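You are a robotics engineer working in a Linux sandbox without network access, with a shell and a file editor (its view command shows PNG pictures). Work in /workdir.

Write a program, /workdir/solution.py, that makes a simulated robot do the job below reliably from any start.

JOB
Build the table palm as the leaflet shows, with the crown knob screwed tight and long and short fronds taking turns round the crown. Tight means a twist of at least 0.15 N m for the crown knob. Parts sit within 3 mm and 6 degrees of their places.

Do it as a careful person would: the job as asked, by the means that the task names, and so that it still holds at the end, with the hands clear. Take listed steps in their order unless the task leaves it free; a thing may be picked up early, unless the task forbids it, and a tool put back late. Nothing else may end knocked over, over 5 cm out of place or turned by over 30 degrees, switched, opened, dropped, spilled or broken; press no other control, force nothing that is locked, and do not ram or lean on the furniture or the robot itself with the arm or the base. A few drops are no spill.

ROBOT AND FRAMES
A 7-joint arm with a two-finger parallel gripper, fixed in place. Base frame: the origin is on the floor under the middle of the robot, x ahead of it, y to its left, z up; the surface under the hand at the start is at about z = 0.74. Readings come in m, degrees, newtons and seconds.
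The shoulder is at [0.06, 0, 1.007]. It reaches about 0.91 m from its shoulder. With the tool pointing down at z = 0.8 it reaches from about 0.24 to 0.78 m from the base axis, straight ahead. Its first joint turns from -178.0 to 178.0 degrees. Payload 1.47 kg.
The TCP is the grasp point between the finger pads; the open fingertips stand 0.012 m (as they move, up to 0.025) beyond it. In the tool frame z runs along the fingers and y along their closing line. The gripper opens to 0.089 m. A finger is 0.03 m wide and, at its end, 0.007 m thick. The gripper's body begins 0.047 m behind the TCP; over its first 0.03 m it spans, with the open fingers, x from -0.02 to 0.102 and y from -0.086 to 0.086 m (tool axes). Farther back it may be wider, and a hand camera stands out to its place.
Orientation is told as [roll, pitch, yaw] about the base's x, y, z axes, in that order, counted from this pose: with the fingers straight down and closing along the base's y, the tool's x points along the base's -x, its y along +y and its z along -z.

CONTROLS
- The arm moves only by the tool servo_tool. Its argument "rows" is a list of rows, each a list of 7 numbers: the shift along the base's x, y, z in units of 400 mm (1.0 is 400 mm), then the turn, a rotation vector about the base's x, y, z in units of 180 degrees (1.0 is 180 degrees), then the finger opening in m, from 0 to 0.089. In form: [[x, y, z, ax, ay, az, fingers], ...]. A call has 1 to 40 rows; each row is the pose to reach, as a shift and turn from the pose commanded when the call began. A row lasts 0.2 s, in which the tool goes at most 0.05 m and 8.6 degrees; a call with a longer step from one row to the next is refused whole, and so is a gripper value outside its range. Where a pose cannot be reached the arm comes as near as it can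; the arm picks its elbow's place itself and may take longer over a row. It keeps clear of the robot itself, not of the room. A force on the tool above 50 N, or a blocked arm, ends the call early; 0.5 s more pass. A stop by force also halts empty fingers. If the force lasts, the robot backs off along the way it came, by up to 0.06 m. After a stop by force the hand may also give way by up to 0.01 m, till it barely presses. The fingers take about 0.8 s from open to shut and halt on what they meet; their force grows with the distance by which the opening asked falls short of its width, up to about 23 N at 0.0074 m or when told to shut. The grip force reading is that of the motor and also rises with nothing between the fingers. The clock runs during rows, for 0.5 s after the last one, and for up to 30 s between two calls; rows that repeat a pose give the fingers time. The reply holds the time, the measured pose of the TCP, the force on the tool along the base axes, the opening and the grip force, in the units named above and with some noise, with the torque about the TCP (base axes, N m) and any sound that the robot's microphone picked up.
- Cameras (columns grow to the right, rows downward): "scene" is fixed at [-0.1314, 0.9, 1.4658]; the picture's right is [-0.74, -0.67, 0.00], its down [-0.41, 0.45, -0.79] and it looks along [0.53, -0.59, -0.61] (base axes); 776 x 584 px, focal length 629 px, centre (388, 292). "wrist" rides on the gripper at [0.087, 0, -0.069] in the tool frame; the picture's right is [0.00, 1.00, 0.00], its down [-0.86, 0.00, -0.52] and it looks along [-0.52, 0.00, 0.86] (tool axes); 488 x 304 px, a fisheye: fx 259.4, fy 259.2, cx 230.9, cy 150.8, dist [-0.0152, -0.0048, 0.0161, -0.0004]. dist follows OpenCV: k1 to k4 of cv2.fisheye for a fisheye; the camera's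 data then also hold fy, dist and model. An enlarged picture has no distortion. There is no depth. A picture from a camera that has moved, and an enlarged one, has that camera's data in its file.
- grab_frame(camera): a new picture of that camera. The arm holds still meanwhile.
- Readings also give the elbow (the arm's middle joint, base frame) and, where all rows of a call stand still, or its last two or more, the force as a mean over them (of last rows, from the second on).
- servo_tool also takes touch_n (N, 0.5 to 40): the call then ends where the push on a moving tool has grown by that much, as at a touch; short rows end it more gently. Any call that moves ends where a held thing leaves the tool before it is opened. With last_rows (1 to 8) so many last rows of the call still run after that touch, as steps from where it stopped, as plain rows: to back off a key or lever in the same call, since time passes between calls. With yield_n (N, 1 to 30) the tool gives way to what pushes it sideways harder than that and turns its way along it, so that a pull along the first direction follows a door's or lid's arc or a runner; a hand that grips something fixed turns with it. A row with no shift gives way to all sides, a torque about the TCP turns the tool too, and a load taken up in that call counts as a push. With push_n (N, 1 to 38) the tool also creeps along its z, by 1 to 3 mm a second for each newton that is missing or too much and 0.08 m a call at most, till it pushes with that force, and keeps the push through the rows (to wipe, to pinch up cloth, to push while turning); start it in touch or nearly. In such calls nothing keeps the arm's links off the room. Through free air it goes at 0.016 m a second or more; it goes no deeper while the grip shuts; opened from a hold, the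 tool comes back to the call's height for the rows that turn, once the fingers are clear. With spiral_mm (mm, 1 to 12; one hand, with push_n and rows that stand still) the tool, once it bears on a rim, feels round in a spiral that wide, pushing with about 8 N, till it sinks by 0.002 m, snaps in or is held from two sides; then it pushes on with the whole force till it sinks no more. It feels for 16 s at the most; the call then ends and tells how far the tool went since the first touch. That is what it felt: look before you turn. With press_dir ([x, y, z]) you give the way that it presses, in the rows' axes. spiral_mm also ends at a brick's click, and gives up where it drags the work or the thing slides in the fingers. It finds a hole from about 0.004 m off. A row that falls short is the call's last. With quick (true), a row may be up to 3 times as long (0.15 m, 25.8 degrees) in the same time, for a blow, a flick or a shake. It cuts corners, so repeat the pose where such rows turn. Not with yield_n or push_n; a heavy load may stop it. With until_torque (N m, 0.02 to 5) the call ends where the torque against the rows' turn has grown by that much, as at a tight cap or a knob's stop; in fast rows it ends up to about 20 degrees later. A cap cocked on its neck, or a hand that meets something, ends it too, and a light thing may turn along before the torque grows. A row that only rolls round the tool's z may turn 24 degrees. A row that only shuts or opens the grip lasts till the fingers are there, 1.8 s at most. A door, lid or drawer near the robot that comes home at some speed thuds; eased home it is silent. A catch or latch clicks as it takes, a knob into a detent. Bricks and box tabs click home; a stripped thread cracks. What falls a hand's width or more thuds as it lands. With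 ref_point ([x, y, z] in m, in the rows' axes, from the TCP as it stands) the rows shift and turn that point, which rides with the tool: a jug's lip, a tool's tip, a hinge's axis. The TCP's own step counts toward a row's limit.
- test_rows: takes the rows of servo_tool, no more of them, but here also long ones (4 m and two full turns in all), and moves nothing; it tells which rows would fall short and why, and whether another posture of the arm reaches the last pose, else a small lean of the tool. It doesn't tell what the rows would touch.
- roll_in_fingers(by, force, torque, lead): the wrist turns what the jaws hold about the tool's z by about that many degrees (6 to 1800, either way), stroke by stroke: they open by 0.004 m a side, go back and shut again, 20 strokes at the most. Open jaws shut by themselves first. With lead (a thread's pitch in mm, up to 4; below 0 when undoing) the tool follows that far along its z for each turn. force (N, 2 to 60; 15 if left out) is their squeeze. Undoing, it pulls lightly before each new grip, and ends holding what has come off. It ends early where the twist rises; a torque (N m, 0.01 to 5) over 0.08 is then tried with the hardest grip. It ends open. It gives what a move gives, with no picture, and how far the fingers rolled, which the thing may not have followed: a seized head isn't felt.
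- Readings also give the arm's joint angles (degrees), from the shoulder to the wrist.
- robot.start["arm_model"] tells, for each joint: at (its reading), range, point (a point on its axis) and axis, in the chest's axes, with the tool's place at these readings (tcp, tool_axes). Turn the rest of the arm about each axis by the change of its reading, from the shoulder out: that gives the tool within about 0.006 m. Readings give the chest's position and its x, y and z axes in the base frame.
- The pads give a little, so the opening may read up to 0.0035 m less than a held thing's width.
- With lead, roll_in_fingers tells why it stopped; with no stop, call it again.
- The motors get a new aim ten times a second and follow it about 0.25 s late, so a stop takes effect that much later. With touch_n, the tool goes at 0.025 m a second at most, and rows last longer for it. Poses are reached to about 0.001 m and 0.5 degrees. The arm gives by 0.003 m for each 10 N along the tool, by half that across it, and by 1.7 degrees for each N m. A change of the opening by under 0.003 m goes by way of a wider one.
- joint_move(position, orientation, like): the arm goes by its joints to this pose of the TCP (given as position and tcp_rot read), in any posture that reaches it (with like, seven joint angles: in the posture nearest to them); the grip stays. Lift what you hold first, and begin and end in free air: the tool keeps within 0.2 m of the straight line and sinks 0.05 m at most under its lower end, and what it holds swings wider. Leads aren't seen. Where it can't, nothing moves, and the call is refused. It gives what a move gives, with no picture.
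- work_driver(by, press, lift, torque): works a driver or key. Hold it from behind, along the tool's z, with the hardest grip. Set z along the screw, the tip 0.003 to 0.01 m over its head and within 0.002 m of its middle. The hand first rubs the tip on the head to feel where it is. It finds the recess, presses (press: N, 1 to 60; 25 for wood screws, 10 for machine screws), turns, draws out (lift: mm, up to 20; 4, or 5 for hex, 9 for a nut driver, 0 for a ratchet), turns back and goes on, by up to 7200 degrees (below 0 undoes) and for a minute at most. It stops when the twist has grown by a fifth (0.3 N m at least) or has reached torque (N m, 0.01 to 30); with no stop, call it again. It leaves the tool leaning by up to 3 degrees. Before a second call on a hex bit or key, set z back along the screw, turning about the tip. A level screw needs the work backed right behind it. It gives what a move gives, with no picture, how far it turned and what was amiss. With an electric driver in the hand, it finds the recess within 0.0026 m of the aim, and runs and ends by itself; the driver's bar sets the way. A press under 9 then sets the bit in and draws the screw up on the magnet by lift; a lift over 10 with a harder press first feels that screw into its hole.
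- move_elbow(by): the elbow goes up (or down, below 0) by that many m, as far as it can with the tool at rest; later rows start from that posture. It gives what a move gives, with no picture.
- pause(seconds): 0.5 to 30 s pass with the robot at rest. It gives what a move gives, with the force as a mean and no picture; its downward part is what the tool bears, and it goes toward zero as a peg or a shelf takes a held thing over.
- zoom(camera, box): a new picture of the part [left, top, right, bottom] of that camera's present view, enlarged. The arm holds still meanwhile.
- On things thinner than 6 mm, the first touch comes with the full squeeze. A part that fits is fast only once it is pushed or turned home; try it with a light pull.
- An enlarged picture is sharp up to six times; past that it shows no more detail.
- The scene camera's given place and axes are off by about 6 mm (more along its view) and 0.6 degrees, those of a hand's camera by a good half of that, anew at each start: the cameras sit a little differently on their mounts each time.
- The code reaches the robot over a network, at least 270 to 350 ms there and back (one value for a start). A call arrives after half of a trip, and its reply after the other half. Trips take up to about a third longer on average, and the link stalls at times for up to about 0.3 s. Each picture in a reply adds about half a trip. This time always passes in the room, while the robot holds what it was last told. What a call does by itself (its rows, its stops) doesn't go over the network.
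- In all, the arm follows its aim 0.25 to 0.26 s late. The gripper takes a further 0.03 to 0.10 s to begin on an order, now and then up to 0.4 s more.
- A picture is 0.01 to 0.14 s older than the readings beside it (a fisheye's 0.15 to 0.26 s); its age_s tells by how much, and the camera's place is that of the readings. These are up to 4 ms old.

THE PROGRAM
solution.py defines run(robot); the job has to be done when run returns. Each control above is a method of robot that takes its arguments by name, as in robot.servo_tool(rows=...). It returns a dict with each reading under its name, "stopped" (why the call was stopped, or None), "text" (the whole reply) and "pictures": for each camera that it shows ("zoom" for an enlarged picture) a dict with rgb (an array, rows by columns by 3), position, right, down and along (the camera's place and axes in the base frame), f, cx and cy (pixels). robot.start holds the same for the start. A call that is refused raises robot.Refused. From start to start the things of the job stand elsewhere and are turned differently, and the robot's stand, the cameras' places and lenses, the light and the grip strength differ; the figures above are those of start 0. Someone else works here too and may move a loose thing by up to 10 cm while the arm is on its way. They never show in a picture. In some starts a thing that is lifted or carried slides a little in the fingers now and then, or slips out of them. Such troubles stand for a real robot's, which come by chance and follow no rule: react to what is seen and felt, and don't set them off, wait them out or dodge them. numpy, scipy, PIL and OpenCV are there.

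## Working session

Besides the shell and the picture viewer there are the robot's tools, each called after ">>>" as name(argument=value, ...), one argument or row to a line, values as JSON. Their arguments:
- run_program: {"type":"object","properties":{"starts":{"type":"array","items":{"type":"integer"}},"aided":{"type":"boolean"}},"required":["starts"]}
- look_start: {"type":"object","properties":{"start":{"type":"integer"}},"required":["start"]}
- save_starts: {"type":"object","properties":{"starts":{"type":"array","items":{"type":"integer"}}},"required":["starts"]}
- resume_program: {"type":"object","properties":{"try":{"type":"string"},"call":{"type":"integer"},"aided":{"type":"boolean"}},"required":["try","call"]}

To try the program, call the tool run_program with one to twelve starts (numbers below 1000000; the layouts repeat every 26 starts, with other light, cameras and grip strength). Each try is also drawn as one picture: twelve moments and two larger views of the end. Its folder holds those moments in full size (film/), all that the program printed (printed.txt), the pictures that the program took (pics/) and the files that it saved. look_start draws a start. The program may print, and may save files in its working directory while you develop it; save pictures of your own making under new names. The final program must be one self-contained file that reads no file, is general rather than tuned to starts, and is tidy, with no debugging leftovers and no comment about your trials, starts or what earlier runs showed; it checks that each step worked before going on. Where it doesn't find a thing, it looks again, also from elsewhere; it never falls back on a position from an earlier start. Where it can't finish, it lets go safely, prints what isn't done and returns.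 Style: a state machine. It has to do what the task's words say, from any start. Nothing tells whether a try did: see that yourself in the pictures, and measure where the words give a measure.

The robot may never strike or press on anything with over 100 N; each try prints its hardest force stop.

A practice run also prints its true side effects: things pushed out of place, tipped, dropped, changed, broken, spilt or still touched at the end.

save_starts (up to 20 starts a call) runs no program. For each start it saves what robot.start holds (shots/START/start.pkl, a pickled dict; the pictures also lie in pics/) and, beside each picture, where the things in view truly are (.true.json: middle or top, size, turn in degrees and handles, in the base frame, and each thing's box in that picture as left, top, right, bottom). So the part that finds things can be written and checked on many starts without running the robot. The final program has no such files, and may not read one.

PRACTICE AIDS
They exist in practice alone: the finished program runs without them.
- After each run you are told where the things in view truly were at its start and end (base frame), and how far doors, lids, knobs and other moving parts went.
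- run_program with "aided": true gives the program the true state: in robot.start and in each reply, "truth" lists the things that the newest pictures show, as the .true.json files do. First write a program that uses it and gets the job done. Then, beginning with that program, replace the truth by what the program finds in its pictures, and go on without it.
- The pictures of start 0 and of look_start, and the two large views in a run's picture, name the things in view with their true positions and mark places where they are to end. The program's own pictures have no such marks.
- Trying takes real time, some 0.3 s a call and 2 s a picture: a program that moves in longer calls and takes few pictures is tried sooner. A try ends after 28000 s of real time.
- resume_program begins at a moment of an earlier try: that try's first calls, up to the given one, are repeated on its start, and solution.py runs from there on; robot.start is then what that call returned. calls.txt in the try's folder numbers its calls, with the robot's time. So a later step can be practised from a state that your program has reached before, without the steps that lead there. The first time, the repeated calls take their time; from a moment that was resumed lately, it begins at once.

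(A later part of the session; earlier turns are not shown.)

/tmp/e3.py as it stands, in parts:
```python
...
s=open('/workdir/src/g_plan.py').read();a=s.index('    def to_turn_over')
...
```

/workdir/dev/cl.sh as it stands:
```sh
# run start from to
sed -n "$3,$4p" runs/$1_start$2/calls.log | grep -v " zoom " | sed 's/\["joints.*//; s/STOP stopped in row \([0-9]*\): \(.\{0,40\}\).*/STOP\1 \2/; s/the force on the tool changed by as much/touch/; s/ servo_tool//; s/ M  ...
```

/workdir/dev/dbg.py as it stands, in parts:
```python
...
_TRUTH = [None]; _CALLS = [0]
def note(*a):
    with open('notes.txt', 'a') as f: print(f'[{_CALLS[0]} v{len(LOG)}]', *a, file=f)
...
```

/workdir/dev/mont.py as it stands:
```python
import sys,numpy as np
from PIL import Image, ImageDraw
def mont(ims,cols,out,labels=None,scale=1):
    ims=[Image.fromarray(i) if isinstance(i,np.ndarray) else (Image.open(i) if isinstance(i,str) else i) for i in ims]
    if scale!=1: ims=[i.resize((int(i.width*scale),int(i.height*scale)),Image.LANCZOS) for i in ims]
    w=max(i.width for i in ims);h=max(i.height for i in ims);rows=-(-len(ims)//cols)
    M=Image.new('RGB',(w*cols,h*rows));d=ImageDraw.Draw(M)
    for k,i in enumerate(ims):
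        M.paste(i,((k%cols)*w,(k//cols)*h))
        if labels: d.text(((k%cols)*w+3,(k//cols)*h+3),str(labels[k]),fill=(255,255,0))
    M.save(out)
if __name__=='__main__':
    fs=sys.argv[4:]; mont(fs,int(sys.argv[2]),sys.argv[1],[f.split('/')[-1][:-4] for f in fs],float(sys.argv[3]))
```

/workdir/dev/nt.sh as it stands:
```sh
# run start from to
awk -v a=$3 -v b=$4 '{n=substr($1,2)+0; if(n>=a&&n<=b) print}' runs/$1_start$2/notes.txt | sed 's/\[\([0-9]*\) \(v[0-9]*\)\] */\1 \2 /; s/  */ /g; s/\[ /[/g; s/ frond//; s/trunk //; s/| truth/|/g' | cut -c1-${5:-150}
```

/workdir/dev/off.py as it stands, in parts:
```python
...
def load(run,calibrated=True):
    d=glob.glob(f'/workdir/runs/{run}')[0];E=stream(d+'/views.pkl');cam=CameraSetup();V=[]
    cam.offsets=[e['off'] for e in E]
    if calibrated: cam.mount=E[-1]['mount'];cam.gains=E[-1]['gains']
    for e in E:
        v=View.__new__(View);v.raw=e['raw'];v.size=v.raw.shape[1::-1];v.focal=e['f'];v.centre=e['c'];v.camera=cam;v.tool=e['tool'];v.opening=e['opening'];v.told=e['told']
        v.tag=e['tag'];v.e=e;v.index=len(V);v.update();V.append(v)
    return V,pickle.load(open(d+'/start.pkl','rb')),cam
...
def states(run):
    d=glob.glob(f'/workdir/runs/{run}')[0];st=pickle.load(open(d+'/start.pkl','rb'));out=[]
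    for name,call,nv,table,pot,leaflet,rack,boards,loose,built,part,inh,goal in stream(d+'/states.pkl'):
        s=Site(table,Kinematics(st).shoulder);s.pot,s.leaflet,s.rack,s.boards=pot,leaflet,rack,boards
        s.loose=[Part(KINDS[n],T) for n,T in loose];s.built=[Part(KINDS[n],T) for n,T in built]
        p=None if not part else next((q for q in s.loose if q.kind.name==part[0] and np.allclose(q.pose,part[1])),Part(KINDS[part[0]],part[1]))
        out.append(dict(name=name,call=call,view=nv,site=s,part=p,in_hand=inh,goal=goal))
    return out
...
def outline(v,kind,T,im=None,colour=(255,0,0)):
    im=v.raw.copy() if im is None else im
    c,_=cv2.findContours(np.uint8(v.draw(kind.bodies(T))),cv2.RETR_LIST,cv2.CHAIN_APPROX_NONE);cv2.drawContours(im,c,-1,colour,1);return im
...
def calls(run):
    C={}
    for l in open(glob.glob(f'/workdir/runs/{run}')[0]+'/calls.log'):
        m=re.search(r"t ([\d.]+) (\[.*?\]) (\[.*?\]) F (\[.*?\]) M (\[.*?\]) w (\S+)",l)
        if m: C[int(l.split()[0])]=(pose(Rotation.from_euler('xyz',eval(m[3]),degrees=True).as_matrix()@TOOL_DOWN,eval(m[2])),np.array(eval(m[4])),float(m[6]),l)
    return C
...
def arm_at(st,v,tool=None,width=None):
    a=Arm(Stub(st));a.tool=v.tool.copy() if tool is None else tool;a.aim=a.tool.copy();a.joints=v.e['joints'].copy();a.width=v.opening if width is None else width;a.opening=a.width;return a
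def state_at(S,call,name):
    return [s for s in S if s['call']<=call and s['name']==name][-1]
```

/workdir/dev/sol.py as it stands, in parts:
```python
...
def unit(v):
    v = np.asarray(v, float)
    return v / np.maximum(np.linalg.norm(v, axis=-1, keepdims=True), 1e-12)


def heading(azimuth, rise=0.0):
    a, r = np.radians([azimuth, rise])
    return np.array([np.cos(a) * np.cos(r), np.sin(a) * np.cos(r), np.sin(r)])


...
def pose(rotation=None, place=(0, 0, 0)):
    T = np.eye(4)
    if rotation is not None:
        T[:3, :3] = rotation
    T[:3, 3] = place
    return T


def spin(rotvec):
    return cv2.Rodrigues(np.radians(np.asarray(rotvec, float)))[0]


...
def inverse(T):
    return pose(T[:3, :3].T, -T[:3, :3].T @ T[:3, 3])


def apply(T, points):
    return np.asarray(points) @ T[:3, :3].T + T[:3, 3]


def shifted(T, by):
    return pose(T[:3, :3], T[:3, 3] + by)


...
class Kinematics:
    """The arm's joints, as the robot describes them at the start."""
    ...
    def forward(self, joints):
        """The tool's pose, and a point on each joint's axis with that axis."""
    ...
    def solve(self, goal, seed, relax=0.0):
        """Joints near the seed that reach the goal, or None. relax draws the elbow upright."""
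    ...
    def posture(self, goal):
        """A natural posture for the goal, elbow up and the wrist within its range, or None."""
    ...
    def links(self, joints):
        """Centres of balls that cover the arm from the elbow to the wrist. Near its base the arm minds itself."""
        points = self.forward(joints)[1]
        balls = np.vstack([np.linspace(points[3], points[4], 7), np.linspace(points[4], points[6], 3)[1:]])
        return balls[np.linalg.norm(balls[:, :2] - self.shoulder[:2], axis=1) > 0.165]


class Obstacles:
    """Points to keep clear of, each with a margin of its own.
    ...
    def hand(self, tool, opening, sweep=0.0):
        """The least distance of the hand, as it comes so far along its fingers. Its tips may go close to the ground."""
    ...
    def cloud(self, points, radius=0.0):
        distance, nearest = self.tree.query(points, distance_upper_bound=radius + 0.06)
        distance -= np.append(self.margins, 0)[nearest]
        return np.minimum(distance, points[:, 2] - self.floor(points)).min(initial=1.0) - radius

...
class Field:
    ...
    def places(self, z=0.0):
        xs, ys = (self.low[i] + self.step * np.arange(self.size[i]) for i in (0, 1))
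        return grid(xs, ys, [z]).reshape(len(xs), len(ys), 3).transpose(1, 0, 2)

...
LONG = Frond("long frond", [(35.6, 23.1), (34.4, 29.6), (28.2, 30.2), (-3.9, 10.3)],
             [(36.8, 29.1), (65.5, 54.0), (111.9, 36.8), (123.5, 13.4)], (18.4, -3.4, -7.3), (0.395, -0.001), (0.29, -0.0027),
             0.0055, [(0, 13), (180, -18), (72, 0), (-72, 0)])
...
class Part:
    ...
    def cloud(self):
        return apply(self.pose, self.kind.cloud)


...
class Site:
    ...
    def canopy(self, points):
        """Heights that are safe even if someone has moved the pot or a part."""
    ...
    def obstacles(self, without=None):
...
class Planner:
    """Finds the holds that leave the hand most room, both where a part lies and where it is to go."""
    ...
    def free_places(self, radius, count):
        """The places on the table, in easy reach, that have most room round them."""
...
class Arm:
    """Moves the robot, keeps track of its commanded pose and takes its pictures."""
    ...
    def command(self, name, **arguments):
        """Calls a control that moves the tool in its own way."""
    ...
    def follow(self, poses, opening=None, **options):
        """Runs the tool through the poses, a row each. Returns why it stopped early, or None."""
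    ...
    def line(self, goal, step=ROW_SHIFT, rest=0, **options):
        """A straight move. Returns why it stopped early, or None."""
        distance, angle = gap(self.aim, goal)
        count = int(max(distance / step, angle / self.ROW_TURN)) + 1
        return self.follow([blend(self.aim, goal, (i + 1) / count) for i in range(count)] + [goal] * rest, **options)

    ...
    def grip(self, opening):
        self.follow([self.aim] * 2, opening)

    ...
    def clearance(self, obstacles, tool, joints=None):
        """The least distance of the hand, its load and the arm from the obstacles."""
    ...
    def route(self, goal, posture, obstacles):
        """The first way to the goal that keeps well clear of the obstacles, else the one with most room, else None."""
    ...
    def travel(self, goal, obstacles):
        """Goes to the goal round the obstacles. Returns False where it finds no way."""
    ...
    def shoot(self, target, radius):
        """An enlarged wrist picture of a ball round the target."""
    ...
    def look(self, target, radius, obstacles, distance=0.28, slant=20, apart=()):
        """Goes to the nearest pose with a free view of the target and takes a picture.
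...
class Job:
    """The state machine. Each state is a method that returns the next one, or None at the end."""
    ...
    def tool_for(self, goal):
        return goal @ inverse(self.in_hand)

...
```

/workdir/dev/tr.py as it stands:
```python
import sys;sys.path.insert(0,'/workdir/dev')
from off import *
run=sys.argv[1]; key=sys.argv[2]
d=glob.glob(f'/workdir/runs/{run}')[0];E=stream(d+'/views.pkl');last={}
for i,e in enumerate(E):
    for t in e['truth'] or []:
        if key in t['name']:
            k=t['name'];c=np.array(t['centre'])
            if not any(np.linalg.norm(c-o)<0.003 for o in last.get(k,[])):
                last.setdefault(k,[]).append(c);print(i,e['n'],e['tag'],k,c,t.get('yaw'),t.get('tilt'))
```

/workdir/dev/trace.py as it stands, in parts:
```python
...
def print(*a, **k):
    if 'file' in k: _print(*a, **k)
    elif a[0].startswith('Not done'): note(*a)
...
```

```bash
cd /workdir; python dev/tr.py 017_start26 'slotted' | tail -5;  python dev/tr.py 017_start29 'slotted' | tail -5; grep -E 'crownfit|knobfit|>> plant|plan plant|>> measure' runs/017_start26/notes.txt | sed 's/np.float64//g; s/array//g; s/  */ /g' | cut -c1-150 | tail -32 | head -24
```

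```text
0 4 survey slotted crown [0.275 0.434 0.757] 73.0 14
58 276 thread slotted crown [0.565 0.174 1.   ] 73.0 0
60 288 check_trunk slotted crown [0.567 0.174 0.938] 74.0 0
226 1311 inspect slotted crown [0.569 0.182 0.939] 65.0 0
0 4 survey slotted crown [0.544 0.586 0.759] 9.0 0
71 307 thread slotted crown [0.636 0.202 1.   ] 9.0 0
73 317 check_trunk slotted crown [0.636 0.202 0.938] 9.0 0
148 715 survey slotted crown [0.631 0.194 0.939] 18.0 0
[792 v144] crownfit (([-0.2, 0. , 0. ]), (0.0), ' | truth d[-0.5 0. 0.2] yaw74 tilt0', 'my yaw', (-61.3))
[858 v155] plan plant cost 9.8 tilt 14/10 tip [12. 0. 13.] x [ 1. 0. -0.2] goal [547. 179.7 950.2] yaw164 tilt0.0
[870 v156] >> plant long frond t 1638.2
[873 v157] crownfit (([-0.5, -0.3, 0. ]), (-0.1), ' | truth d[-1. -0.3 0.2] yaw74 tilt0', 'my yaw', (-61.4))
[892 v160] crownfit (([ 0. , -0.5, 0. ]), (-0.4), ' | truth d[-0.4 -0.4 0.2] yaw74 tilt0', 'my yaw', (-61.7))
[898 v162] plan plant cost 22.7 tilt 16/20 tip [12. 0. 16.] x [0.9 0. 0.3] goal [576.2 155.6 950.2] yaw-62 tilt0.0
[910 v163] >> plant short frond t 1721.2
[913 v164] crownfit (([ 0.1, -0.1, 0. ]), (0.4), ' | truth d[-0.4 -0.6 0.2] yaw74 tilt0', 'my yaw', (-61.4))
[933 v167] crownfit (([0.2, 0.4, 0. ]), (0.4), ' | truth d[-0.3 -0. 0.2] yaw74 tilt0', 'my yaw', (-61.3))
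[985 v182] >> measure_crown short frond t 1840.8
[994 v185] crownfit (([ 0., -0., 0.]), (1.0), ' | truth d[-0.5 -0.4 0.2] yaw74 tilt0', 'my yaw', (-61.3))
[1048 v195] plan plant cost 19.5 tilt 37/40 tip [16. 0. 20.] x [-0.8 0. -0.6] goal [584.4 183.4 950.2] yaw29 tilt0.0
[1060 v196] >> plant short frond t 1981.4
[1063 v197] crownfit (([-0.5, 0.4, 0. ]), (0.0), ' | truth d[-0.9 0.1 0.2] yaw74 tilt0', 'my yaw', (-61.3))
[1081 v200] crownfit (([0.2, 0.2, 0. ]), (-0.4), ' | truth d[-0.3 -0.2 0.2] yaw74 tilt0', 'my yaw', (-61.7))
[1138 v212] plan plant cost 20.0 tilt 26/30 tip [16. 0. 16.] x [0.9 0. 0.5] goal [557.1 191.7 950.2] yaw118 tilt0.0
[1150 v213] >> plant short frond t 2139.7
[1153 v214] crownfit (([-0.5, -0.1, 0. ]), (0.3), ' | truth d[-0.8 -0.3 0.2] yaw74 tilt0', 'my yaw', (-61.4))
[1229 v217] crownfit (([-0.4, -0.4, 0. ]), (0.0), ' | truth d[-0.7 -0.6 0.2] yaw74 tilt0', 'my yaw', (-61.7))
[1349 v234] plan plant cost 25.2 tilt 7/10 tip [ 9. 0. 16.] x [-1. 0. -0.2] goal [548.3 163.8 950.2] yaw-152 tilt0.0
[1361 v235] >> plant short frond t 2499.1
[1364 v236] crownfit None
[1364 v236] knobfit [1.4 5.9 0. ] 0.9 0.73 
[1533 v249] >> measure_crown short frond t 2744.2
```

```bash
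cd /workdir; bash dev/nt.sh 017 26 1153 1312 135 | grep -v '>> \(choose\|lift\|recover\)' | tail -32 | cut -c1-135; bash dev/cl.sh 017 26 1244 1310 140 | awk '{ if (match($0,/F \[[^]]*\]/)) {split(substr($0,RSTART+3,RLENGTH-4),a,","); if (a[1]^2+a[2]^2+a[3]^2>6 || /STOP/) print}}'
```

```text
1202 v215 press 3 part at [557.6 194.7 968.2] off [-0.3 -0.2 25. ] F [-0.4 0.4 0.1]
1208 v215 press 3 part at [553.5 193. 968.4] off [-0.5 0.3 25.2] F [-0.5 -0.1 0.3]
1213 v215 press 3 part at [558.6 188.4 980.3] off [-0.5 0.3 37.1] F [-1.8 2. 0.2]
1219 v215 press 3 part at [557.4 192.1 951.3] off [0.3 0.3 8.1] F [1.2 -1.3 0.4]
1220 v215 press 10 part at [557.5 192. 951.3] off [0.1 -0.1 7.1] F [0.4 -0.6 0.9]
1223 v215 >> check_frond short t 2242.8
1229 v217 crownfit (array([-0.4, -0.4, 0. ]), np.float64(0.0), ' | d[-0.7 -0.6 0.2] yaw74 tilt0', 'my yaw', np.float64(-61.7))
1229 v217 planted q0.96 [-0.3 -0.2 -0.4] [-0.1 0.2 0. ] | d[1.4 -1.1 2.2] yaw119 tilt3
1229 v217 >> inspect short t 2251.1
1239 v219 refit q0.93 moved 0.5 [348.2 137.9 748.6] yaw-153 tilt69.0 | d[-0.7 -0.3 -0.8] yaw-153 tilt70
1239 v219 >> pick short t 2268.9
1239 v219 plan set_down cost 18.5 tilt 25/25 tip [13. -2. 22.] x [-0.6 0. -0.8] goal [325.2 404.6 756.9] yaw-10 tilt69.0
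1242 v220 refit q0.92 moved 0.2 [348.1 137.9 748.7] yaw-154 tilt68.8 | d[-0.8 -0.2 -1.1] yaw-153 tilt70
1246 v220 width 0.0134
1249 v220 >> set_down short t 2292.3
1253 v220 press 2 part at [324.5 405.1 756.6] off [-0.6 0.5 5.7] F [0.8 -0.4 0.3]
1256 v220 >> inspect short t 2308.6
1262 v222 refit q0.96 moved 1.9 [326. 406.3 757. ] yaw-10 tilt66.6 | d[0.7 -0.3 -0.9] yaw-10 tilt67
1262 v222 >> inspect_holder short t 2317.8
1268 v224 holder [-1. -0.7 0. ]
1268 v224 >> pick short t 2329.2
1268 v224 plan park cost 20.4 tilt 33/66 tip [11. 2. 19.] x [0.5 -0.5 0.7] goal [282.9 26.4 766.2] yaw-2 tilt0.0
1271 v225 refit q0.94 moved 0.2 [325.9 406.5 757. ] yaw-10 tilt67.4 | d[0.8 0.1 -0.4] yaw-10 tilt67
1276 v225 width 0.0133
1279 v225 >> park short t 2356.1
1282 v226 inhand prior | d[-0.2 -2.2 -1.1] yaw1 tilt4 KEPT [0. 0. 0.] [0. 0. 0.] | d[-0.2 -2.2 -1.1] yaw1 tilt4
1287 v226 press 3 part at [283.2 26.2 782.8] off [0.3 -0.2 23.7] F [0.4 0.4 0.7]
1293 v226 press 3 part at [281. 26.9 782.8] off [0.3 0.5 23.7] F [0.4 0.9 1.1]
1297 v226 press 3 part at [284.6 26.2 782.6] off [-0.5 -0.1 23.5] F [-0.6 0.7 0.8]
1304 v226 press 3 part at [286.4 31.2 767.2] off [2.8 6.9 8.6] F [1. -1.5 -1. ]
1305 v226 press 5 part at [286.4 32.7 767.5] off [0.1 1.7 7.7] F [1.1 -3.2 0.1]
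1308 v226 >> inspect short t 2399.3
1252 set_down {6,t2} t 2303.4 [0.3419,0.3906,0.7825] [-23.0,-9.4,-59.8] F [-0.7,-0.3,0.0] w 0.0134 28.4 STOP6 touch
1253 set_down {2,t2} t 2304.7 [0.3414,0.3895,0.7823] [-23.0,-9.4,-59.8] F [0.8,-0.4,0.3] w 0.0134 27.9 STOP2 touch
1286 park {10,t3} t 2368.4 [0.303,0.0491,0.8126] [54.8,44.4,132.5] F [-0.8,1.0,0.5] w 0.0133 27.3 STOP6 touch
1287 park {6,t3} t 2369.7 [0.303,0.0492,0.8127] [54.8,44.4,132.5] F [0.4,0.4,0.7] w 0.0133 28.7 STOP2 touch
1292 park {10,t3} t 2376.6 [0.3009,0.0499,0.8127] [54.8,44.4,132.5] F [0.1,0.5,0.1] w 0.0133 28.1 STOP6 touch
1293 park {6,t3} t 2377.9 [0.3008,0.0499,0.8127] [54.8,44.4,132.5] F [0.4,0.9,1.1] w 0.0133 27.9 STOP2 touch
1296 park {10,t3} t 2382.2 [0.3044,0.0492,0.8125] [54.9,44.4,132.5] F [-0.6,0.4,0.7] w 0.0133 27.5 STOP6 touch
1297 park {6,t3} t 2383.5 [0.3044,0.0492,0.8125] [54.8,44.4,132.5] F [-0.6,0.7,0.8] w 0.0133 27.8 STOP2 touch
1302 park {10,t3} t 2390.4 [0.3015,0.047,0.8104] [54.8,44.4,132.4] F [-0.6,0.1,0.0] w 0.0133 27.3 STOP6 touch
1303 park {6,t3} t 2392.6 [0.3047,0.053,0.7976] [53.8,44.5,132.6] F [-0.1,-1.2,-0.2] w 0.0133 28.3 STOP6 touch
1304 park {3,t3} t 2394.0 [0.3054,0.0541,0.7976] [53.4,44.4,132.4] F [1.0,-1.5,-1.0] w 0.0133 27.6 STOP2 touch
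1305 park {2,t5} t 2395.3 [0.3055,0.0558,0.7977] [53.8,44.5,132.7] F [1.1,-3.2,0.1] w 0.0133 27.5 STOP2 touch
```

```bash
cd /workdir; bash dev/cl.sh 017 26 1269 1286 150; cat > dev/u2.py <<'E'
import sys;sys.path.insert(0,'/workdir/dev')
from off import *
V,st,cam=load('017_start26');S=states('017_start26');C=calls('017_start26')
e=state_at(S,1280,'park');site=e['site'];K=Kinematics(st)
for i in range(216,228):
    v=V[i];print(i,v.e['n'],v.tag,v.e['joints'],[(t['centre'],t['yaw']) for t in v.e['truth'] if 'slotted' in t['name'] or 'pot' in t['name']])
ob=Obstacles([(p.cloud,0.0) for p in site.built],lambda p:0.0,None)
j=V[226].e['joints']
for c in (1280,1283,1287,1304):
    T=C[c][0];j=K.solve(T,j);print(c,j.round(),ob.hand(T,0.013),ob.cloud(K.links(j),0.058), K.forward(j)[1][3:].round(3).tolist())
E
python dev/u2.py
```

```text
1269 pick {32} t 2340.6 [0.3778,0.3802,0.8307] [28.4,-17.0,107.0] F [-0.8,-0.6,0.5] w 0.0289 0.1  
1270 pick {1} t 2341.6 [0.378,0.3797,0.831] [28.4,-16.9,106.9] F [-0.03,-0.23,-0.51] w 0.0289 0.1  
1272 pick {1} t 2344.4 [0.3689,0.3806,0.8176] [27.0,-17.4,107.8] F [0.5,-0.7,0.0] w 0.0289 0.0  
1273 pick {8,t4} t 2347.6 [0.348,0.3841,0.7845] [27.0,-17.4,107.8] F [-0.1,-0.6,-0.3] w 0.0289 0.0  
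1274 pick {2} t 2348.9 [0.349,0.3845,0.7855] [27.0,-17.4,107.8] F [-0.4,0.6,0.5] w 0.0289 0.1  
1275 pick {2} t 2350.2 [0.3492,0.3843,0.7844] [27.0,-17.9,107.8] F [-0.4,0.2,0.4] w 0.0289 0.0  
1276 pick {2} t 2351.8 [0.3493,0.3843,0.7845] [27.0,-17.9,107.8] F [0.07,0.04,0.01] w 0.0133 28.0  
1277 lift {1} t 2353.2 [0.3487,0.3842,0.7886] [27.0,-17.9,107.8] F [-0.2,-0.3,0.8] w 0.0133 28.5  
1278 lift {5} t 2355.1 [0.3484,0.3843,0.8135] [27.0,-17.9,107.8] F [-0.1,0.5,-0.2] w 0.0133 28.0  
1279 lift {1} t 2356.1 [0.3479,0.3842,0.839] [27.0,-17.9,107.8] F [1.0,-0.7,0.4] w 0.0133 28.1  
1280 park {10} t 2360.9 [0.3016,0.0495,0.8455] [54.9,44.9,132.5] F [0.2,-0.7,-0.2] w 0.0133 28.1  
1281 park {1} t 2362.0 [0.3018,0.0498,0.8455] [54.8,44.8,132.5] F [0.01,-0.26,0.03] w 0.0133 28.2  
1283 park {1} t 2363.9 [0.3036,0.0496,0.8254] [54.6,44.3,132.3] F [-0.5,0.3,-0.7] w 0.0133 27.9  
1284 park {2} t 2365.1 [0.3034,0.0498,0.8257] [54.8,44.4,132.5] F [0.3,0.5,0.5] w 0.0133 27.4  
1285 park {2} t 2366.4 [0.3025,0.0494,0.8268] [54.8,44.4,132.5] F [-0.5,0.0,-0.7] w 0.0133 27.9  
1286 park {10,t3} t 2368.4 [0.303,0.0491,0.8126] [54.8,44.4,132.5] F [-0.8,1.0,0.5] w 0.0133 27.3 STOP6 touch
216 1229 check_frond [ 43.6  17.8 -43.1  83.3  32.3  76.5 -72.4] [([0.567, 0.174, 0.851], 162.0), ([0.567, 0.174, 0.939], 74.0)]
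217 1234 inspect [ 43.8 -33.5 -21.1 148.6 -12.6  68.5   0. ] [([0.567, 0.174, 0.851], 162.0), ([0.567, 0.174, 0.939], 74.0)]
218 1239 inspect [ 23.2 -71.2  17.3 168.8  12.7  81.8  85.6] [([0.567, 0.174, 0.851], 162.0), ([0.567, 0.174, 0.939], 74.0)]
219 1242 pick [ 38.6 -26.6 -30.  169.5  22.5  30.2  16.9] [([0.567, 0.174, 0.851], 162.0), ([0.567, 0.174, 0.939], 74.0)]
220 1259 inspect [ 61.4  10.1  -7.5 106.6  -6.4  66.9 -63. ] [([0.567, 0.174, 0.851], 162.0), ([0.567, 0.174, 0.939], 74.0)]
221 1262 inspect [ 62.9 -41.5 -15.3 164.6  11.4  49.1 -76.4] [([0.567, 0.174, 0.851], 162.0), ([0.567, 0.174, 0.939], 74.0)]
222 1265 inspect_holder [ 33.5 -59.3 -37.4 164.7 -20.7  68.7 -77.3] [([0.567, 0.174, 0.851], 162.0), ([0.567, 0.174, 0.939], 74.0)]
223 1268 inspect_holder [ 19.1 -68.8 -56.4 161.9 -27.   81.5 -97.3] [([0.567, 0.174, 0.851], 162.0), ([0.567, 0.174, 0.939], 74.0)]
224 1271 pick [ 28.3  30.6  12.9 100.8  19.8  71.5  99.3] [([0.567, 0.174, 0.851], 162.0), ([0.567, 0.174, 0.939], 74.0)]
225 1282 park [ 38.5  17.7   0.5 132.  -27.2  92.7 126.1] [([0.567, 0.174, 0.851], 162.0), ([0.567, 0.174, 0.939], 74.0)]
226 1311 inspect [ 59.  -21.9  18.4 150.  -10.2  98.9 160.9] [([0.569, 0.182, 0.851], 154.0), ([0.569, 0.182, 0.939], 65.0)]
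227 1314 inspect [ 27.4 -75.8 -34.7 154.2 -25.8  96.1  98.4] [([0.569, 0.182, 0.851], 154.0), ([0.569, 0.182, 0.939], 65.0)]
1280 [ 43.  18.  -4. 132. -26.  92. 125.] 0.024608973413705826 0.013614683911445317 [[0.165, 0.092, 1.27], [0.353, 0.239, 1.013], [0.353, 0.239, 1.013], [0.351, 0.177, 0.907]]
1283 [ 42.  21.  -4. 132. -26.  89. 126.] 0.03 0.012481096109485106 [[0.176, 0.1, 1.263], [0.356, 0.237, 0.995], [0.356, 0.237, 0.995], [0.353, 0.177, 0.888]]
1287 [ 42.  23.  -4. 132. -26.  88. 127.] 0.03 0.016633879074412376 [[0.182, 0.106, 1.257], [0.357, 0.237, 0.982], [0.357, 0.237, 0.982], [0.352, 0.176, 0.874]]
1304 [ 42.  25.  -3. 131. -27.  85. 128.] 0.03 0.018068743288995152 [[0.188, 0.112, 1.251], [0.355, 0.24, 0.97], [0.355, 0.24, 0.97], [0.352, 0.181, 0.861]]
```

```bash
cd /workdir; bash dev/nt.sh 017 35 1100 1290 150 | grep -E 'plan |!!|END|Not' | cut -c1-150 | head -20; cat > dev/u3.py <<'E'
import sys;sys.path.insert(0,'/workdir/dev')
from off import *
for run,call,name in (('017_start35',1135,'plant'),('017_start26',1564,'plant'),('017_start32',881,'turn_over')):
    V,st,cam=load(run);S=states(run);C=calls(run)
    e=[s for s in S if s['call']<=call][-1 if 0 else -1]
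    e=[s for s in S if s['call']<=call and s['name'] in ('plant','park','set_down','turn_over')][0 if 0 else -1]
    es=[s for s in S if call-3<=s['call']<=call];print([(s['name'],s['call']) for s in es])
    e=next(s for s in es if s['name'] in ('plant','turn_over','park'))
    site=e['site'];a=arm_at(st,V[e['view']-1],C[e['call']][0],C[e['call']][2]);a.joints=a.joints_model.solve(a.tool,a.joints);a.load=apply(e['in_hand'],e['part'].kind.cloud)
    goal=e['goal'];tool=goal@inverse(e['in_hand']);ob=site.obstacles()
    if e['name']=='plant':
        points=apply(tool,a.outline());above=(site.canopy(points)-points[:,2]).max()+0.005
        aside=goal[:3,1]*np.sign(goal[:3,1]@(site.shoulder-goal[:3,3]))
        G=[shifted(tool,0.08*aside+above*Z),shifted(tool,above*Z),tool]
    else: G=[shifted(tool,0.04*Z)]
    for g in G:
        p=a.joints_model.posture(g);print(run,g[:3,3],g[:3,2],None if p is None else p.round(),a.clearance(ob,g,p), None if p is None else a.route(g,p,ob) is not None)
E
python dev/u3.py
```

```text
1120 v191 plan plant cost 23.2 tilt 6/10 tip [9. 0. 16.] x [1. 0. 0.2] goal [667. 161.3 949.8] yaw-86 tilt0.0
1135 v193 !! plant Trouble there is no way to where the short is to go
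1153 v196 plan plant cost 32.2 tilt 7/10 tip [9. 0. 16.] x [-1. 0. -0.2] goal [645.3 180.1 949.8] yaw-176 tilt0.0
1165 v197 !! plant Trouble there is no way to where the short is to go
1185 v200 plan plant cost 33.2 tilt 6/10 tip [9. 0. 16.] x [1. 0. 0.2] goal [667. 161.3 949.8] yaw-86 tilt0.0
1202 v202 !! plant Trouble there is no way to where the short is to go
1222 v205 plan plant cost 42.2 tilt 7/10 tip [9. 0. 16.] x [-1. 0. -0.2] goal [645.3 180.1 949.8] yaw-176 tilt0.0
1234 v206 !! plant Trouble there is no way to where the short is to go
1254 v209 plan plant cost 43.3 tilt 7/10 tip [9. 0. 16.] x [1. 0. 0.2] goal [667. 161.3 949.8] yaw-86 tilt0.0
1272 v211 !! plant Trouble there is no way to where the short is to go
1282 v212 Not done: short, short frond
1285 v212 END 14 2237.6 cpu 237
[('plant', 1132), ('recover', 1135), ('park', 1135)]
017_start35 [0.5878 0.1501 1.0976] [ 0.0097 -0.1772 -0.9841] [ 21.  18.  -1.  72. -10.  93. 106.] 0.03 True
017_start35 [0.6676 0.1559 1.0976] [ 0.0097 -0.1772 -0.9841] None 0.03 None
017_start35 [0.6676 0.1559 0.9895] [ 0.0097 -0.1772 -0.9841] [ 19.  35.  -1.  65.  -9.  83. 105.] 0.0005347092138658261 True
[('plant', 1564), ('recover', 1564), ('park', 1564)]
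017_start26 [0.5192 0.2484 1.0929] [-0.4728 -0.171  -0.8644] None 0.019204664071628512 None
017_start26 [0.547  0.1734 1.0929] [-0.4728 -0.171  -0.8644] None 0.03 None
017_start26 [0.547  0.1734 0.9849] [-0.4728 -0.171  -0.8644] [   0.   43.   36.   57.  -18.  115. -169.] 0.0005347091980583427 True
[('lift', 878), ('turn_over', 881), ('recover', 881), ('set_down', 881)]
017_start32 [0.4217 0.4545 0.9028] [ 0.785  -0.4562 -0.4191] [ 78.  37.  -6.  93. -60.  81. -50.] 0.03 False
```

```bash
cd /workdir; for d in runs/0{09,1}*_start*; do s=$(basename $d); [ -f $d/calls.log ] && grep -n 'held thing left' $d/calls.log | cut -d: -f1 | while read c; do echo "$s"; sed -n "$((c-1)),${c}p" $d/calls.log | sed 's/ servo_tool//; s/ F \[.*STOP stopped in row \([0-9]*\).*/ STOP\1/; s/ F \[.*//; s/.rows.: //'; done; done 2>/dev/null | paste - - - | cut -c1-230; for x in "27 section" "30 slotted" "28 knob" "37 knob"; do set -- $x; echo $1; python dev/tr.py 017_start$1 $2 | tail -4; done
```

```text
012_start0	48  {2} t 66.5 [0.4498, -0.1095, 0.7923] [-0.2, -3.0, 178.1]	49  {4, 'touch_n': 3} t 67.9 [0.4462, -0.1095, 0.7991] [-0.2, -3.0, 178.1] STOP2
012_start0	112  {3, 'touch_n': 3} t 190.7 [0.316, 0.0233, 0.7996] [1.4, -2.8, 176.6] STOP2	113  {2} t 192.6 [0.3105, 0.0267, 0.8131] [-0.1, -3.4, 178.4] STOP2
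014_start4	971 pick {1} t 1867.2 [0.3358, 0.1972, 0.8285] [7.3, -8.4, 37.7]	972 set_down {18} t 1870.8 [0.3684, 0.2681, 1.0367] [8.2, -8.8, 76.2] STOP13
017_start27	206 lift {1} t 363.5 [0.3464, 0.439, 0.8242] [0.0, 0.2, -179.9]	207 thread {17} t 367.8 [0.6272, 0.1575, 1.0419] [0.0, -0.4, 179.7] STOP16
017_start28	447 lift {1} t 752.9 [0.3437, 0.1502, 0.8239] [-0.1, 0.1, -107.2]	448 screw {12} t 756.2 [0.5628, 0.0741, 1.0215] [0.1, -0.2, -133.9] STOP12
017_start28	1074 lift {1} t 2030.7 [0.4046, -0.0154, 0.8295] [18.7, -23.1, -92.1]	1075 park {31} t 2037.7 [0.4253, -0.1968, 1.0047] [52.4, 10.1, 161.6] STOP22
017_start29	710 lift {1} t 1348.4 [0.4718, 0.4455, 0.87] [6.0, 16.6, -153.5]	711 plant {20} t 1353.3 [0.5552, 0.2166, 1.1315] [0.2, 19.7, -83.0] STOP19
017_start30	279 lift {1} t 482.2 [0.4099, 0.4188, 0.826] [-0.2, -0.3, -90.0]	280 thread {16} t 485.8 [0.5205, 0.169, 1.0118] [-0.1, 0.3, -90.5] STOP13
017_start37	501 lift {1} t 832.9 [0.3773, 0.3301, 0.8327] [0.0, 0.1, -150.1]	502 screw {13} t 835.3 [0.386, 0.3214, 1.04] [0.1, 0.7, -150.3] STOP7
017_start37	603 lift {1} t 1014.4 [0.2482, 0.3528, 0.8255] [-0.1, -0.1, -150.0]	604 screw {16} t 1017.2 [0.2562, 0.3494, 1.0393] [-0.1, 0.1, -150.2] STOP8
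27
69 273 check_trunk trunk section [0.639 0.137 0.844] 85.0 0
72 282 pick trunk section [0.659 0.596 0.753] -106.0 0
102 389 thread trunk section [0.64  0.137 1.002] -106.0 0
104 401 check_trunk trunk section [0.639 0.137 0.871] -112.0 0
30
0 4 survey slotted crown [0.411 0.419 0.759] -143.0 0
58 284 survey slotted crown [0.457 0.357 0.777] -163.0 90
28
37
```

```bash
cd /workdir; python - <<'E'
import pickle,sys
sys.path.insert(0,'dev')
from off import *
V,st,cam=load('017_start30')
for t in V[58].e['truth'][:40]: print(t)
E
cat dev/x_fronds.py; cat dev/build.py dev/ed.py
```

```text
{'name': 'weighted palm pot', 'centre': [0.515, 0.033, 0.851], 'size': [0.152, 0.152, 0.222], 'yaw': 19.0, 'tilt': 0, 'foot_top_z': [0.74, 0.962]}
{'name': 'trunk foot', 'centre': [0.515, 0.032, 0.791], 'size': [0.054, 0.051, 0.026], 'yaw': -116.0, 'tilt': 0, 'foot_top_z': [0.778, 0.804]}
{'name': 'trunk section', 'centre': [0.515, 0.033, 0.898], 'size': [0.037, 0.035, 0.027], 'yaw': -82.0, 'tilt': 0, 'foot_top_z': [0.885, 0.912]}
{'name': 'trunk section', 'centre': [0.516, 0.033, 0.817], 'size': [0.037, 0.035, 0.027], 'yaw': -95.0, 'tilt': 0, 'foot_top_z': [0.804, 0.831]}
{'name': 'trunk section', 'centre': [0.516, 0.033, 0.871], 'size': [0.037, 0.035, 0.027], 'yaw': 98.0, 'tilt': 0, 'foot_top_z': [0.858, 0.885]}
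{'name': 'trunk section', 'centre': [0.515, 0.033, 0.844], 'size': [0.037, 0.035, 0.027], 'yaw': 132.0, 'tilt': 0, 'foot_top_z': [0.831, 0.858]}
{'name': 'coconut ring', 'centre': [0.515, 0.032, 0.92], 'size': [0.052, 0.052, 0.016], 'yaw': 143.0, 'tilt': 0, 'foot_top_z': [0.912, 0.928]}
{'name': 'slotted crown', 'centre': [0.457, 0.357, 0.777], 'size': [0.058, 0.058, 0.022], 'yaw': -163.0, 'tilt': 90, 'foot_top_z': [0.743, 0.811]}
{'name': 'long frond', 'centre': [0.332, -0.122, 0.775], 'size': [0.129, 0.052, 0.061], 'yaw': 0.0, 'tilt': 3, 'foot_top_z': [0.741, 0.809]}
{'name': 'short frond', 'centre': [0.459, -0.187, 0.794], 'size': [0.103, 0.046, 0.098], 'yaw': 0.0, 'tilt': 3, 'foot_top_z': [0.743, 0.846]}
{'name': 'long frond', 'centre': [0.332, -0.252, 0.775], 'size': [0.129, 0.052, 0.061], 'yaw': 0.0, 'tilt': 3, 'foot_top_z': [0.741, 0.809]}
{'name': 'short frond', 'centre': [0.316, -0.376, 0.757], 'size': [0.103, 0.046, 0.098], 'yaw': -46.0, 'tilt': 82, 'foot_top_z': [0.727, 0.787]}
{'name': 'long frond', 'centre': [0.447, -0.445, 0.757], 'size': [0.129, 0.052, 0.061], 'yaw': -37.0, 'tilt': 13, 'foot_top_z': [0.713, 0.801]}
{'name': 'short frond', 'centre': [0.459, -0.122, 0.794], 'size': [0.103, 0.046, 0.098], 'yaw': 0.0, 'tilt': 3, 'foot_top_z': [0.743, 0.846]}
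{'name': 'long frond', 'centre': [0.332, -0.317, 0.775], 'size': [0.129, 0.052, 0.061], 'yaw': 0.0, 'tilt': 3, 'foot_top_z': [0.741, 0.809]}
{'name': 'short frond', 'centre': [0.686, -0.255, 0.749], 'size': [0.103, 0.046, 0.098], 'yaw': 170.0, 'tilt': 67, 'foot_top_z': [0.697, 0.801]}
# ---- harness: only the frond detours
Job.PATIENCE = 9
def _choose(self):
    site = self.site
    parts = [p for p in site.loose if isinstance(p.kind, Frond) and site.holder_of(p) is None and self.passed_over.count(p) < 2 and (p.pose[2, 2] < 0.8 or p.moved)]
    if not parts or self.arm.reply['time'] > 700: return self.finish
    self.part = min(parts, key=lambda p: p.pose[2, 2]); note('>> choose', self.part.kind.name, _short(self.part.pose))
    return self.inspect
_choose.__name__ = 'choose'; Job.choose = _choose
Planner.to_plant = lambda self: None
_insp = Job.inspect
def _inspect(self):
    if self.site.holder_of(self.part) is not None and getattr(self, 'again', 0) >= 1:
        vs = []
        for _ in range(2): vs.append(self.arm.look(self.part.middle, self.span(self.part), self.site.obstacles(), 0.28, 25, vs))
        self.refine(vs); return self.choose
    if self.site.holder_of(self.part) is not None: self.again = 1
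    self.passed_over = [p for p in self.passed_over if p is not self.part] + [self.part]
    return _insp(self)
_inspect.__name__ = 'inspect'; Job.inspect = _inspect
_follow = Arm.follow
def _f(self, poses, *a, **k):
    if TAG[0] == 'turn_over' and len(poses) == 25:
        for i in range(0, 25, 5):
            r = _follow(self, poses[i:i + 5], *a, **k)
            self.robot.zoom(camera='scene', box=_scene_box(self))
            t = min([t for t in _TRUTH[0] if 'frond' in t['name']], key=lambda t: np.linalg.norm(self.tool[:3, 3] - t['centre']), default=None)
            note('   swing', self.force, self.reply['moment'], self.width, self.reply['grasp_force'], 'off', ((self.tool[:3,3]-poses[i+4][:3,3])*1000).round(1), t and (t['centre'], t['tilt']))
        return r
    return _follow(self, poses, *a, **k)
def _scene_box(arm):
    c = arm.robot.start['pictures']['scene']; d = arm.tool[:3, 3] - 0.02 * Z - c['position']
    u, v = c['f'] * (d @ c['right']) / (d @ c['along']) + c['cx'], c['f'] * (d @ c['down']) / (d @ c['along']) + c['cy']
    u, v = np.clip(u, 81, 690), np.clip(v, 61, 520)
    return [int(u - 80), int(v - 60), int(u + 80), int(v + 60)]
Arm.follow = _f
import sys,glob
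parts=sorted(glob.glob('/workdir/src/[a-z]_*.py'))
s=''.join(open(p).read() for p in parts)
open('/workdir/dev/sol.py','w').write(s)
for extra in sys.argv[1:]: s+='\n\n'+open(extra).read()
open('/workdir/solution.py','w').write(s)
compile(s,'solution.py','exec');print(len(s.split('\n')),'lines')
def sub(path, old, new, count=1):
    path='/workdir/src/'+path if '/' not in path else path
    s=open(path).read()
    assert old in s, (path, old[:70])
    open(path,'w').write(s.replace(old,new,count))
def between(path, first, last, new):
    path='/workdir/src/'+path if '/' not in path else path
    s=open(path).read();a=s.index(first);b=s.index(last,a)
    open(path,'w').write(s[:a]+new+s[b:])
```

```bash
cd /workdir; cat > dev/x_drop.py <<'E'
# ---- harness: ease test, then let the round parts fall to collect pictures of how they lie
_rng = np.random.default_rng()
_stage = {'ease': 0, 'done': [], 'looked': 0}
Job.PATIENCE = 6
def _truth(self):
    self.arm.robot.grab_frame(camera='scene'); return _TRUTH[0]
def _choose(self):
    site = self.site
    if _stage['ease'] < 1:
        _stage['ease'] += 1
        backs = [p for p in site.loose if p.kind is LONG and p.pose[2, 2] < -0.3]
        if backs:
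            self.part = backs[0]; self.passed_over = [self.part]; return self.inspect
    parts = [p for p in site.loose if not isinstance(p.kind, Frond) and not p.moved and self.passed_over.count(p) < 2]
    if parts and not _stage['looked'] and self.arm.reply['time'] < 620:
        self.part = min(parts, key=lambda p: np.linalg.norm(p.middle - self.arm.tool[:3, 3])); return self.inspect
    _stage['looked'] += 1
    if _stage['looked'] == 1: return self.survey
    seen = {}
    for e in _all_truth: 
        for t in e or []:
            if 'frond' not in t['name'] and 'pot' not in t['name']: seen[tuple(np.round(t['centre'], 2))] = t
    for t in seen.values():
        if t['tilt'] > 20 and t['centre'][2] > 0.7 and t['size'][0] < 0.07:
            note('   close', t); vs = []
            try:
                for _ in range(2): vs.append(self.arm.look(np.array(t['centre']), 0.05, site.obstacles(), 0.28, 25, vs))
            except Trouble as e: note('   nolook', e)
    return None
_choose.__name__ = 'choose'; Job.choose = _choose
_all_truth = []
_sh = Arm.shoot
def _s(self, *a):
    v = _sh(self, *a)
    if _stage['looked'] == 1: _all_truth.append(_TRUTH[0])
    return v
Arm.shoot = _s
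def _drop(self):
    arm, site, part = self.arm, self.site, self.part
    pl = Planner(arm, site, part, []); places = pl.free_places(0.04, 8)
    for _ in range(30):
        place = places[_rng.integers(len(places))]
        tilt, h = [(0, 0.04), (0, 0.12), (0, 0.24), (60, 0.05), (60, 0.12), (45, 0.2), (70, 0.08)][_rng.integers(7)]
        held = arm.tool @ self.in_hand; out = unit((place - site.shoulder) * [1, 1, 0])
        goal = pose(spin(-tilt * np.cross(Z, out)) @ held[:3, :3], place + h * Z)
        way = heading(_rng.uniform(0, 360)); tool = self.tool_for(goal)
        if arm.clearance(site.obstacles(), shifted(tool, 0.06 * way)) > 0.01 and arm.clearance(site.obstacles(), shifted(tool, -0.06 * way)) > 0.01 and arm.travel(shifted(tool, -0.06 * way * (tilt == 0)), site.obstacles()): break
    arm.load = None; speed = _rng.choice([0.02, 0.04])
    if tilt == 0: arm.follow([shifted(tool, (speed * (k + 1) - 0.06) * way) for k in range(3)], arm.width + 0.02)
    else: arm.grip(min(arm.width + 0.03, 0.089))
    arm.line(shifted(arm.aim, 0.08 * Z)); arm.command('pause', seconds=2)
    arm.shoot(place, 0.3)
    near = [t for t in _TRUTH[0] if part.kind.name.split()[-1] in t['name'] and not any(np.linalg.norm(p.middle - t['centre']) < 0.012 for p in site.loose)]
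    t = min(near, key=lambda t: np.linalg.norm(place - t['centre']), default=None)
    note('   dropped', part.kind.name, 'tilt', tilt, 'h', h, 'v', speed * 5 * (tilt == 0), '->', t and (t['tilt'], round(np.linalg.norm((place - t['centre'])[:2]), 3), t['centre']))
    part.moved = True
    if t: part.pose = pose(None, t['centre'] - part.kind.middle); site.loose.append(part)
    return self.choose
_drop.__name__ = 'drop'; Job.thread = Job.screw = _drop
def _ease_test(self):
    for k in (0.0058, 0.0060, 0.0062, 0.0063, 0.0064, 0.0065, 0.0066, 0.0067, 0.0068, 0.0070, 0.0072):
        w, t = self.width, self.reply['time']; self.grip(k); note('   easy', w, k, round(self.reply['time'] - t, 1), self.width, self.reply['grasp_force'])
        if self.reply['grasp_force'] < 0.5: break
        if k < 0.0072: self.grip(0.0)
Arm.ease_grip = _ease_test
Job.leave_loose = lambda self: self.choose
E
python dev/build.py dev/dbg.py dev/trace.py dev/x_drop.py
```

```text
2451 lines
```

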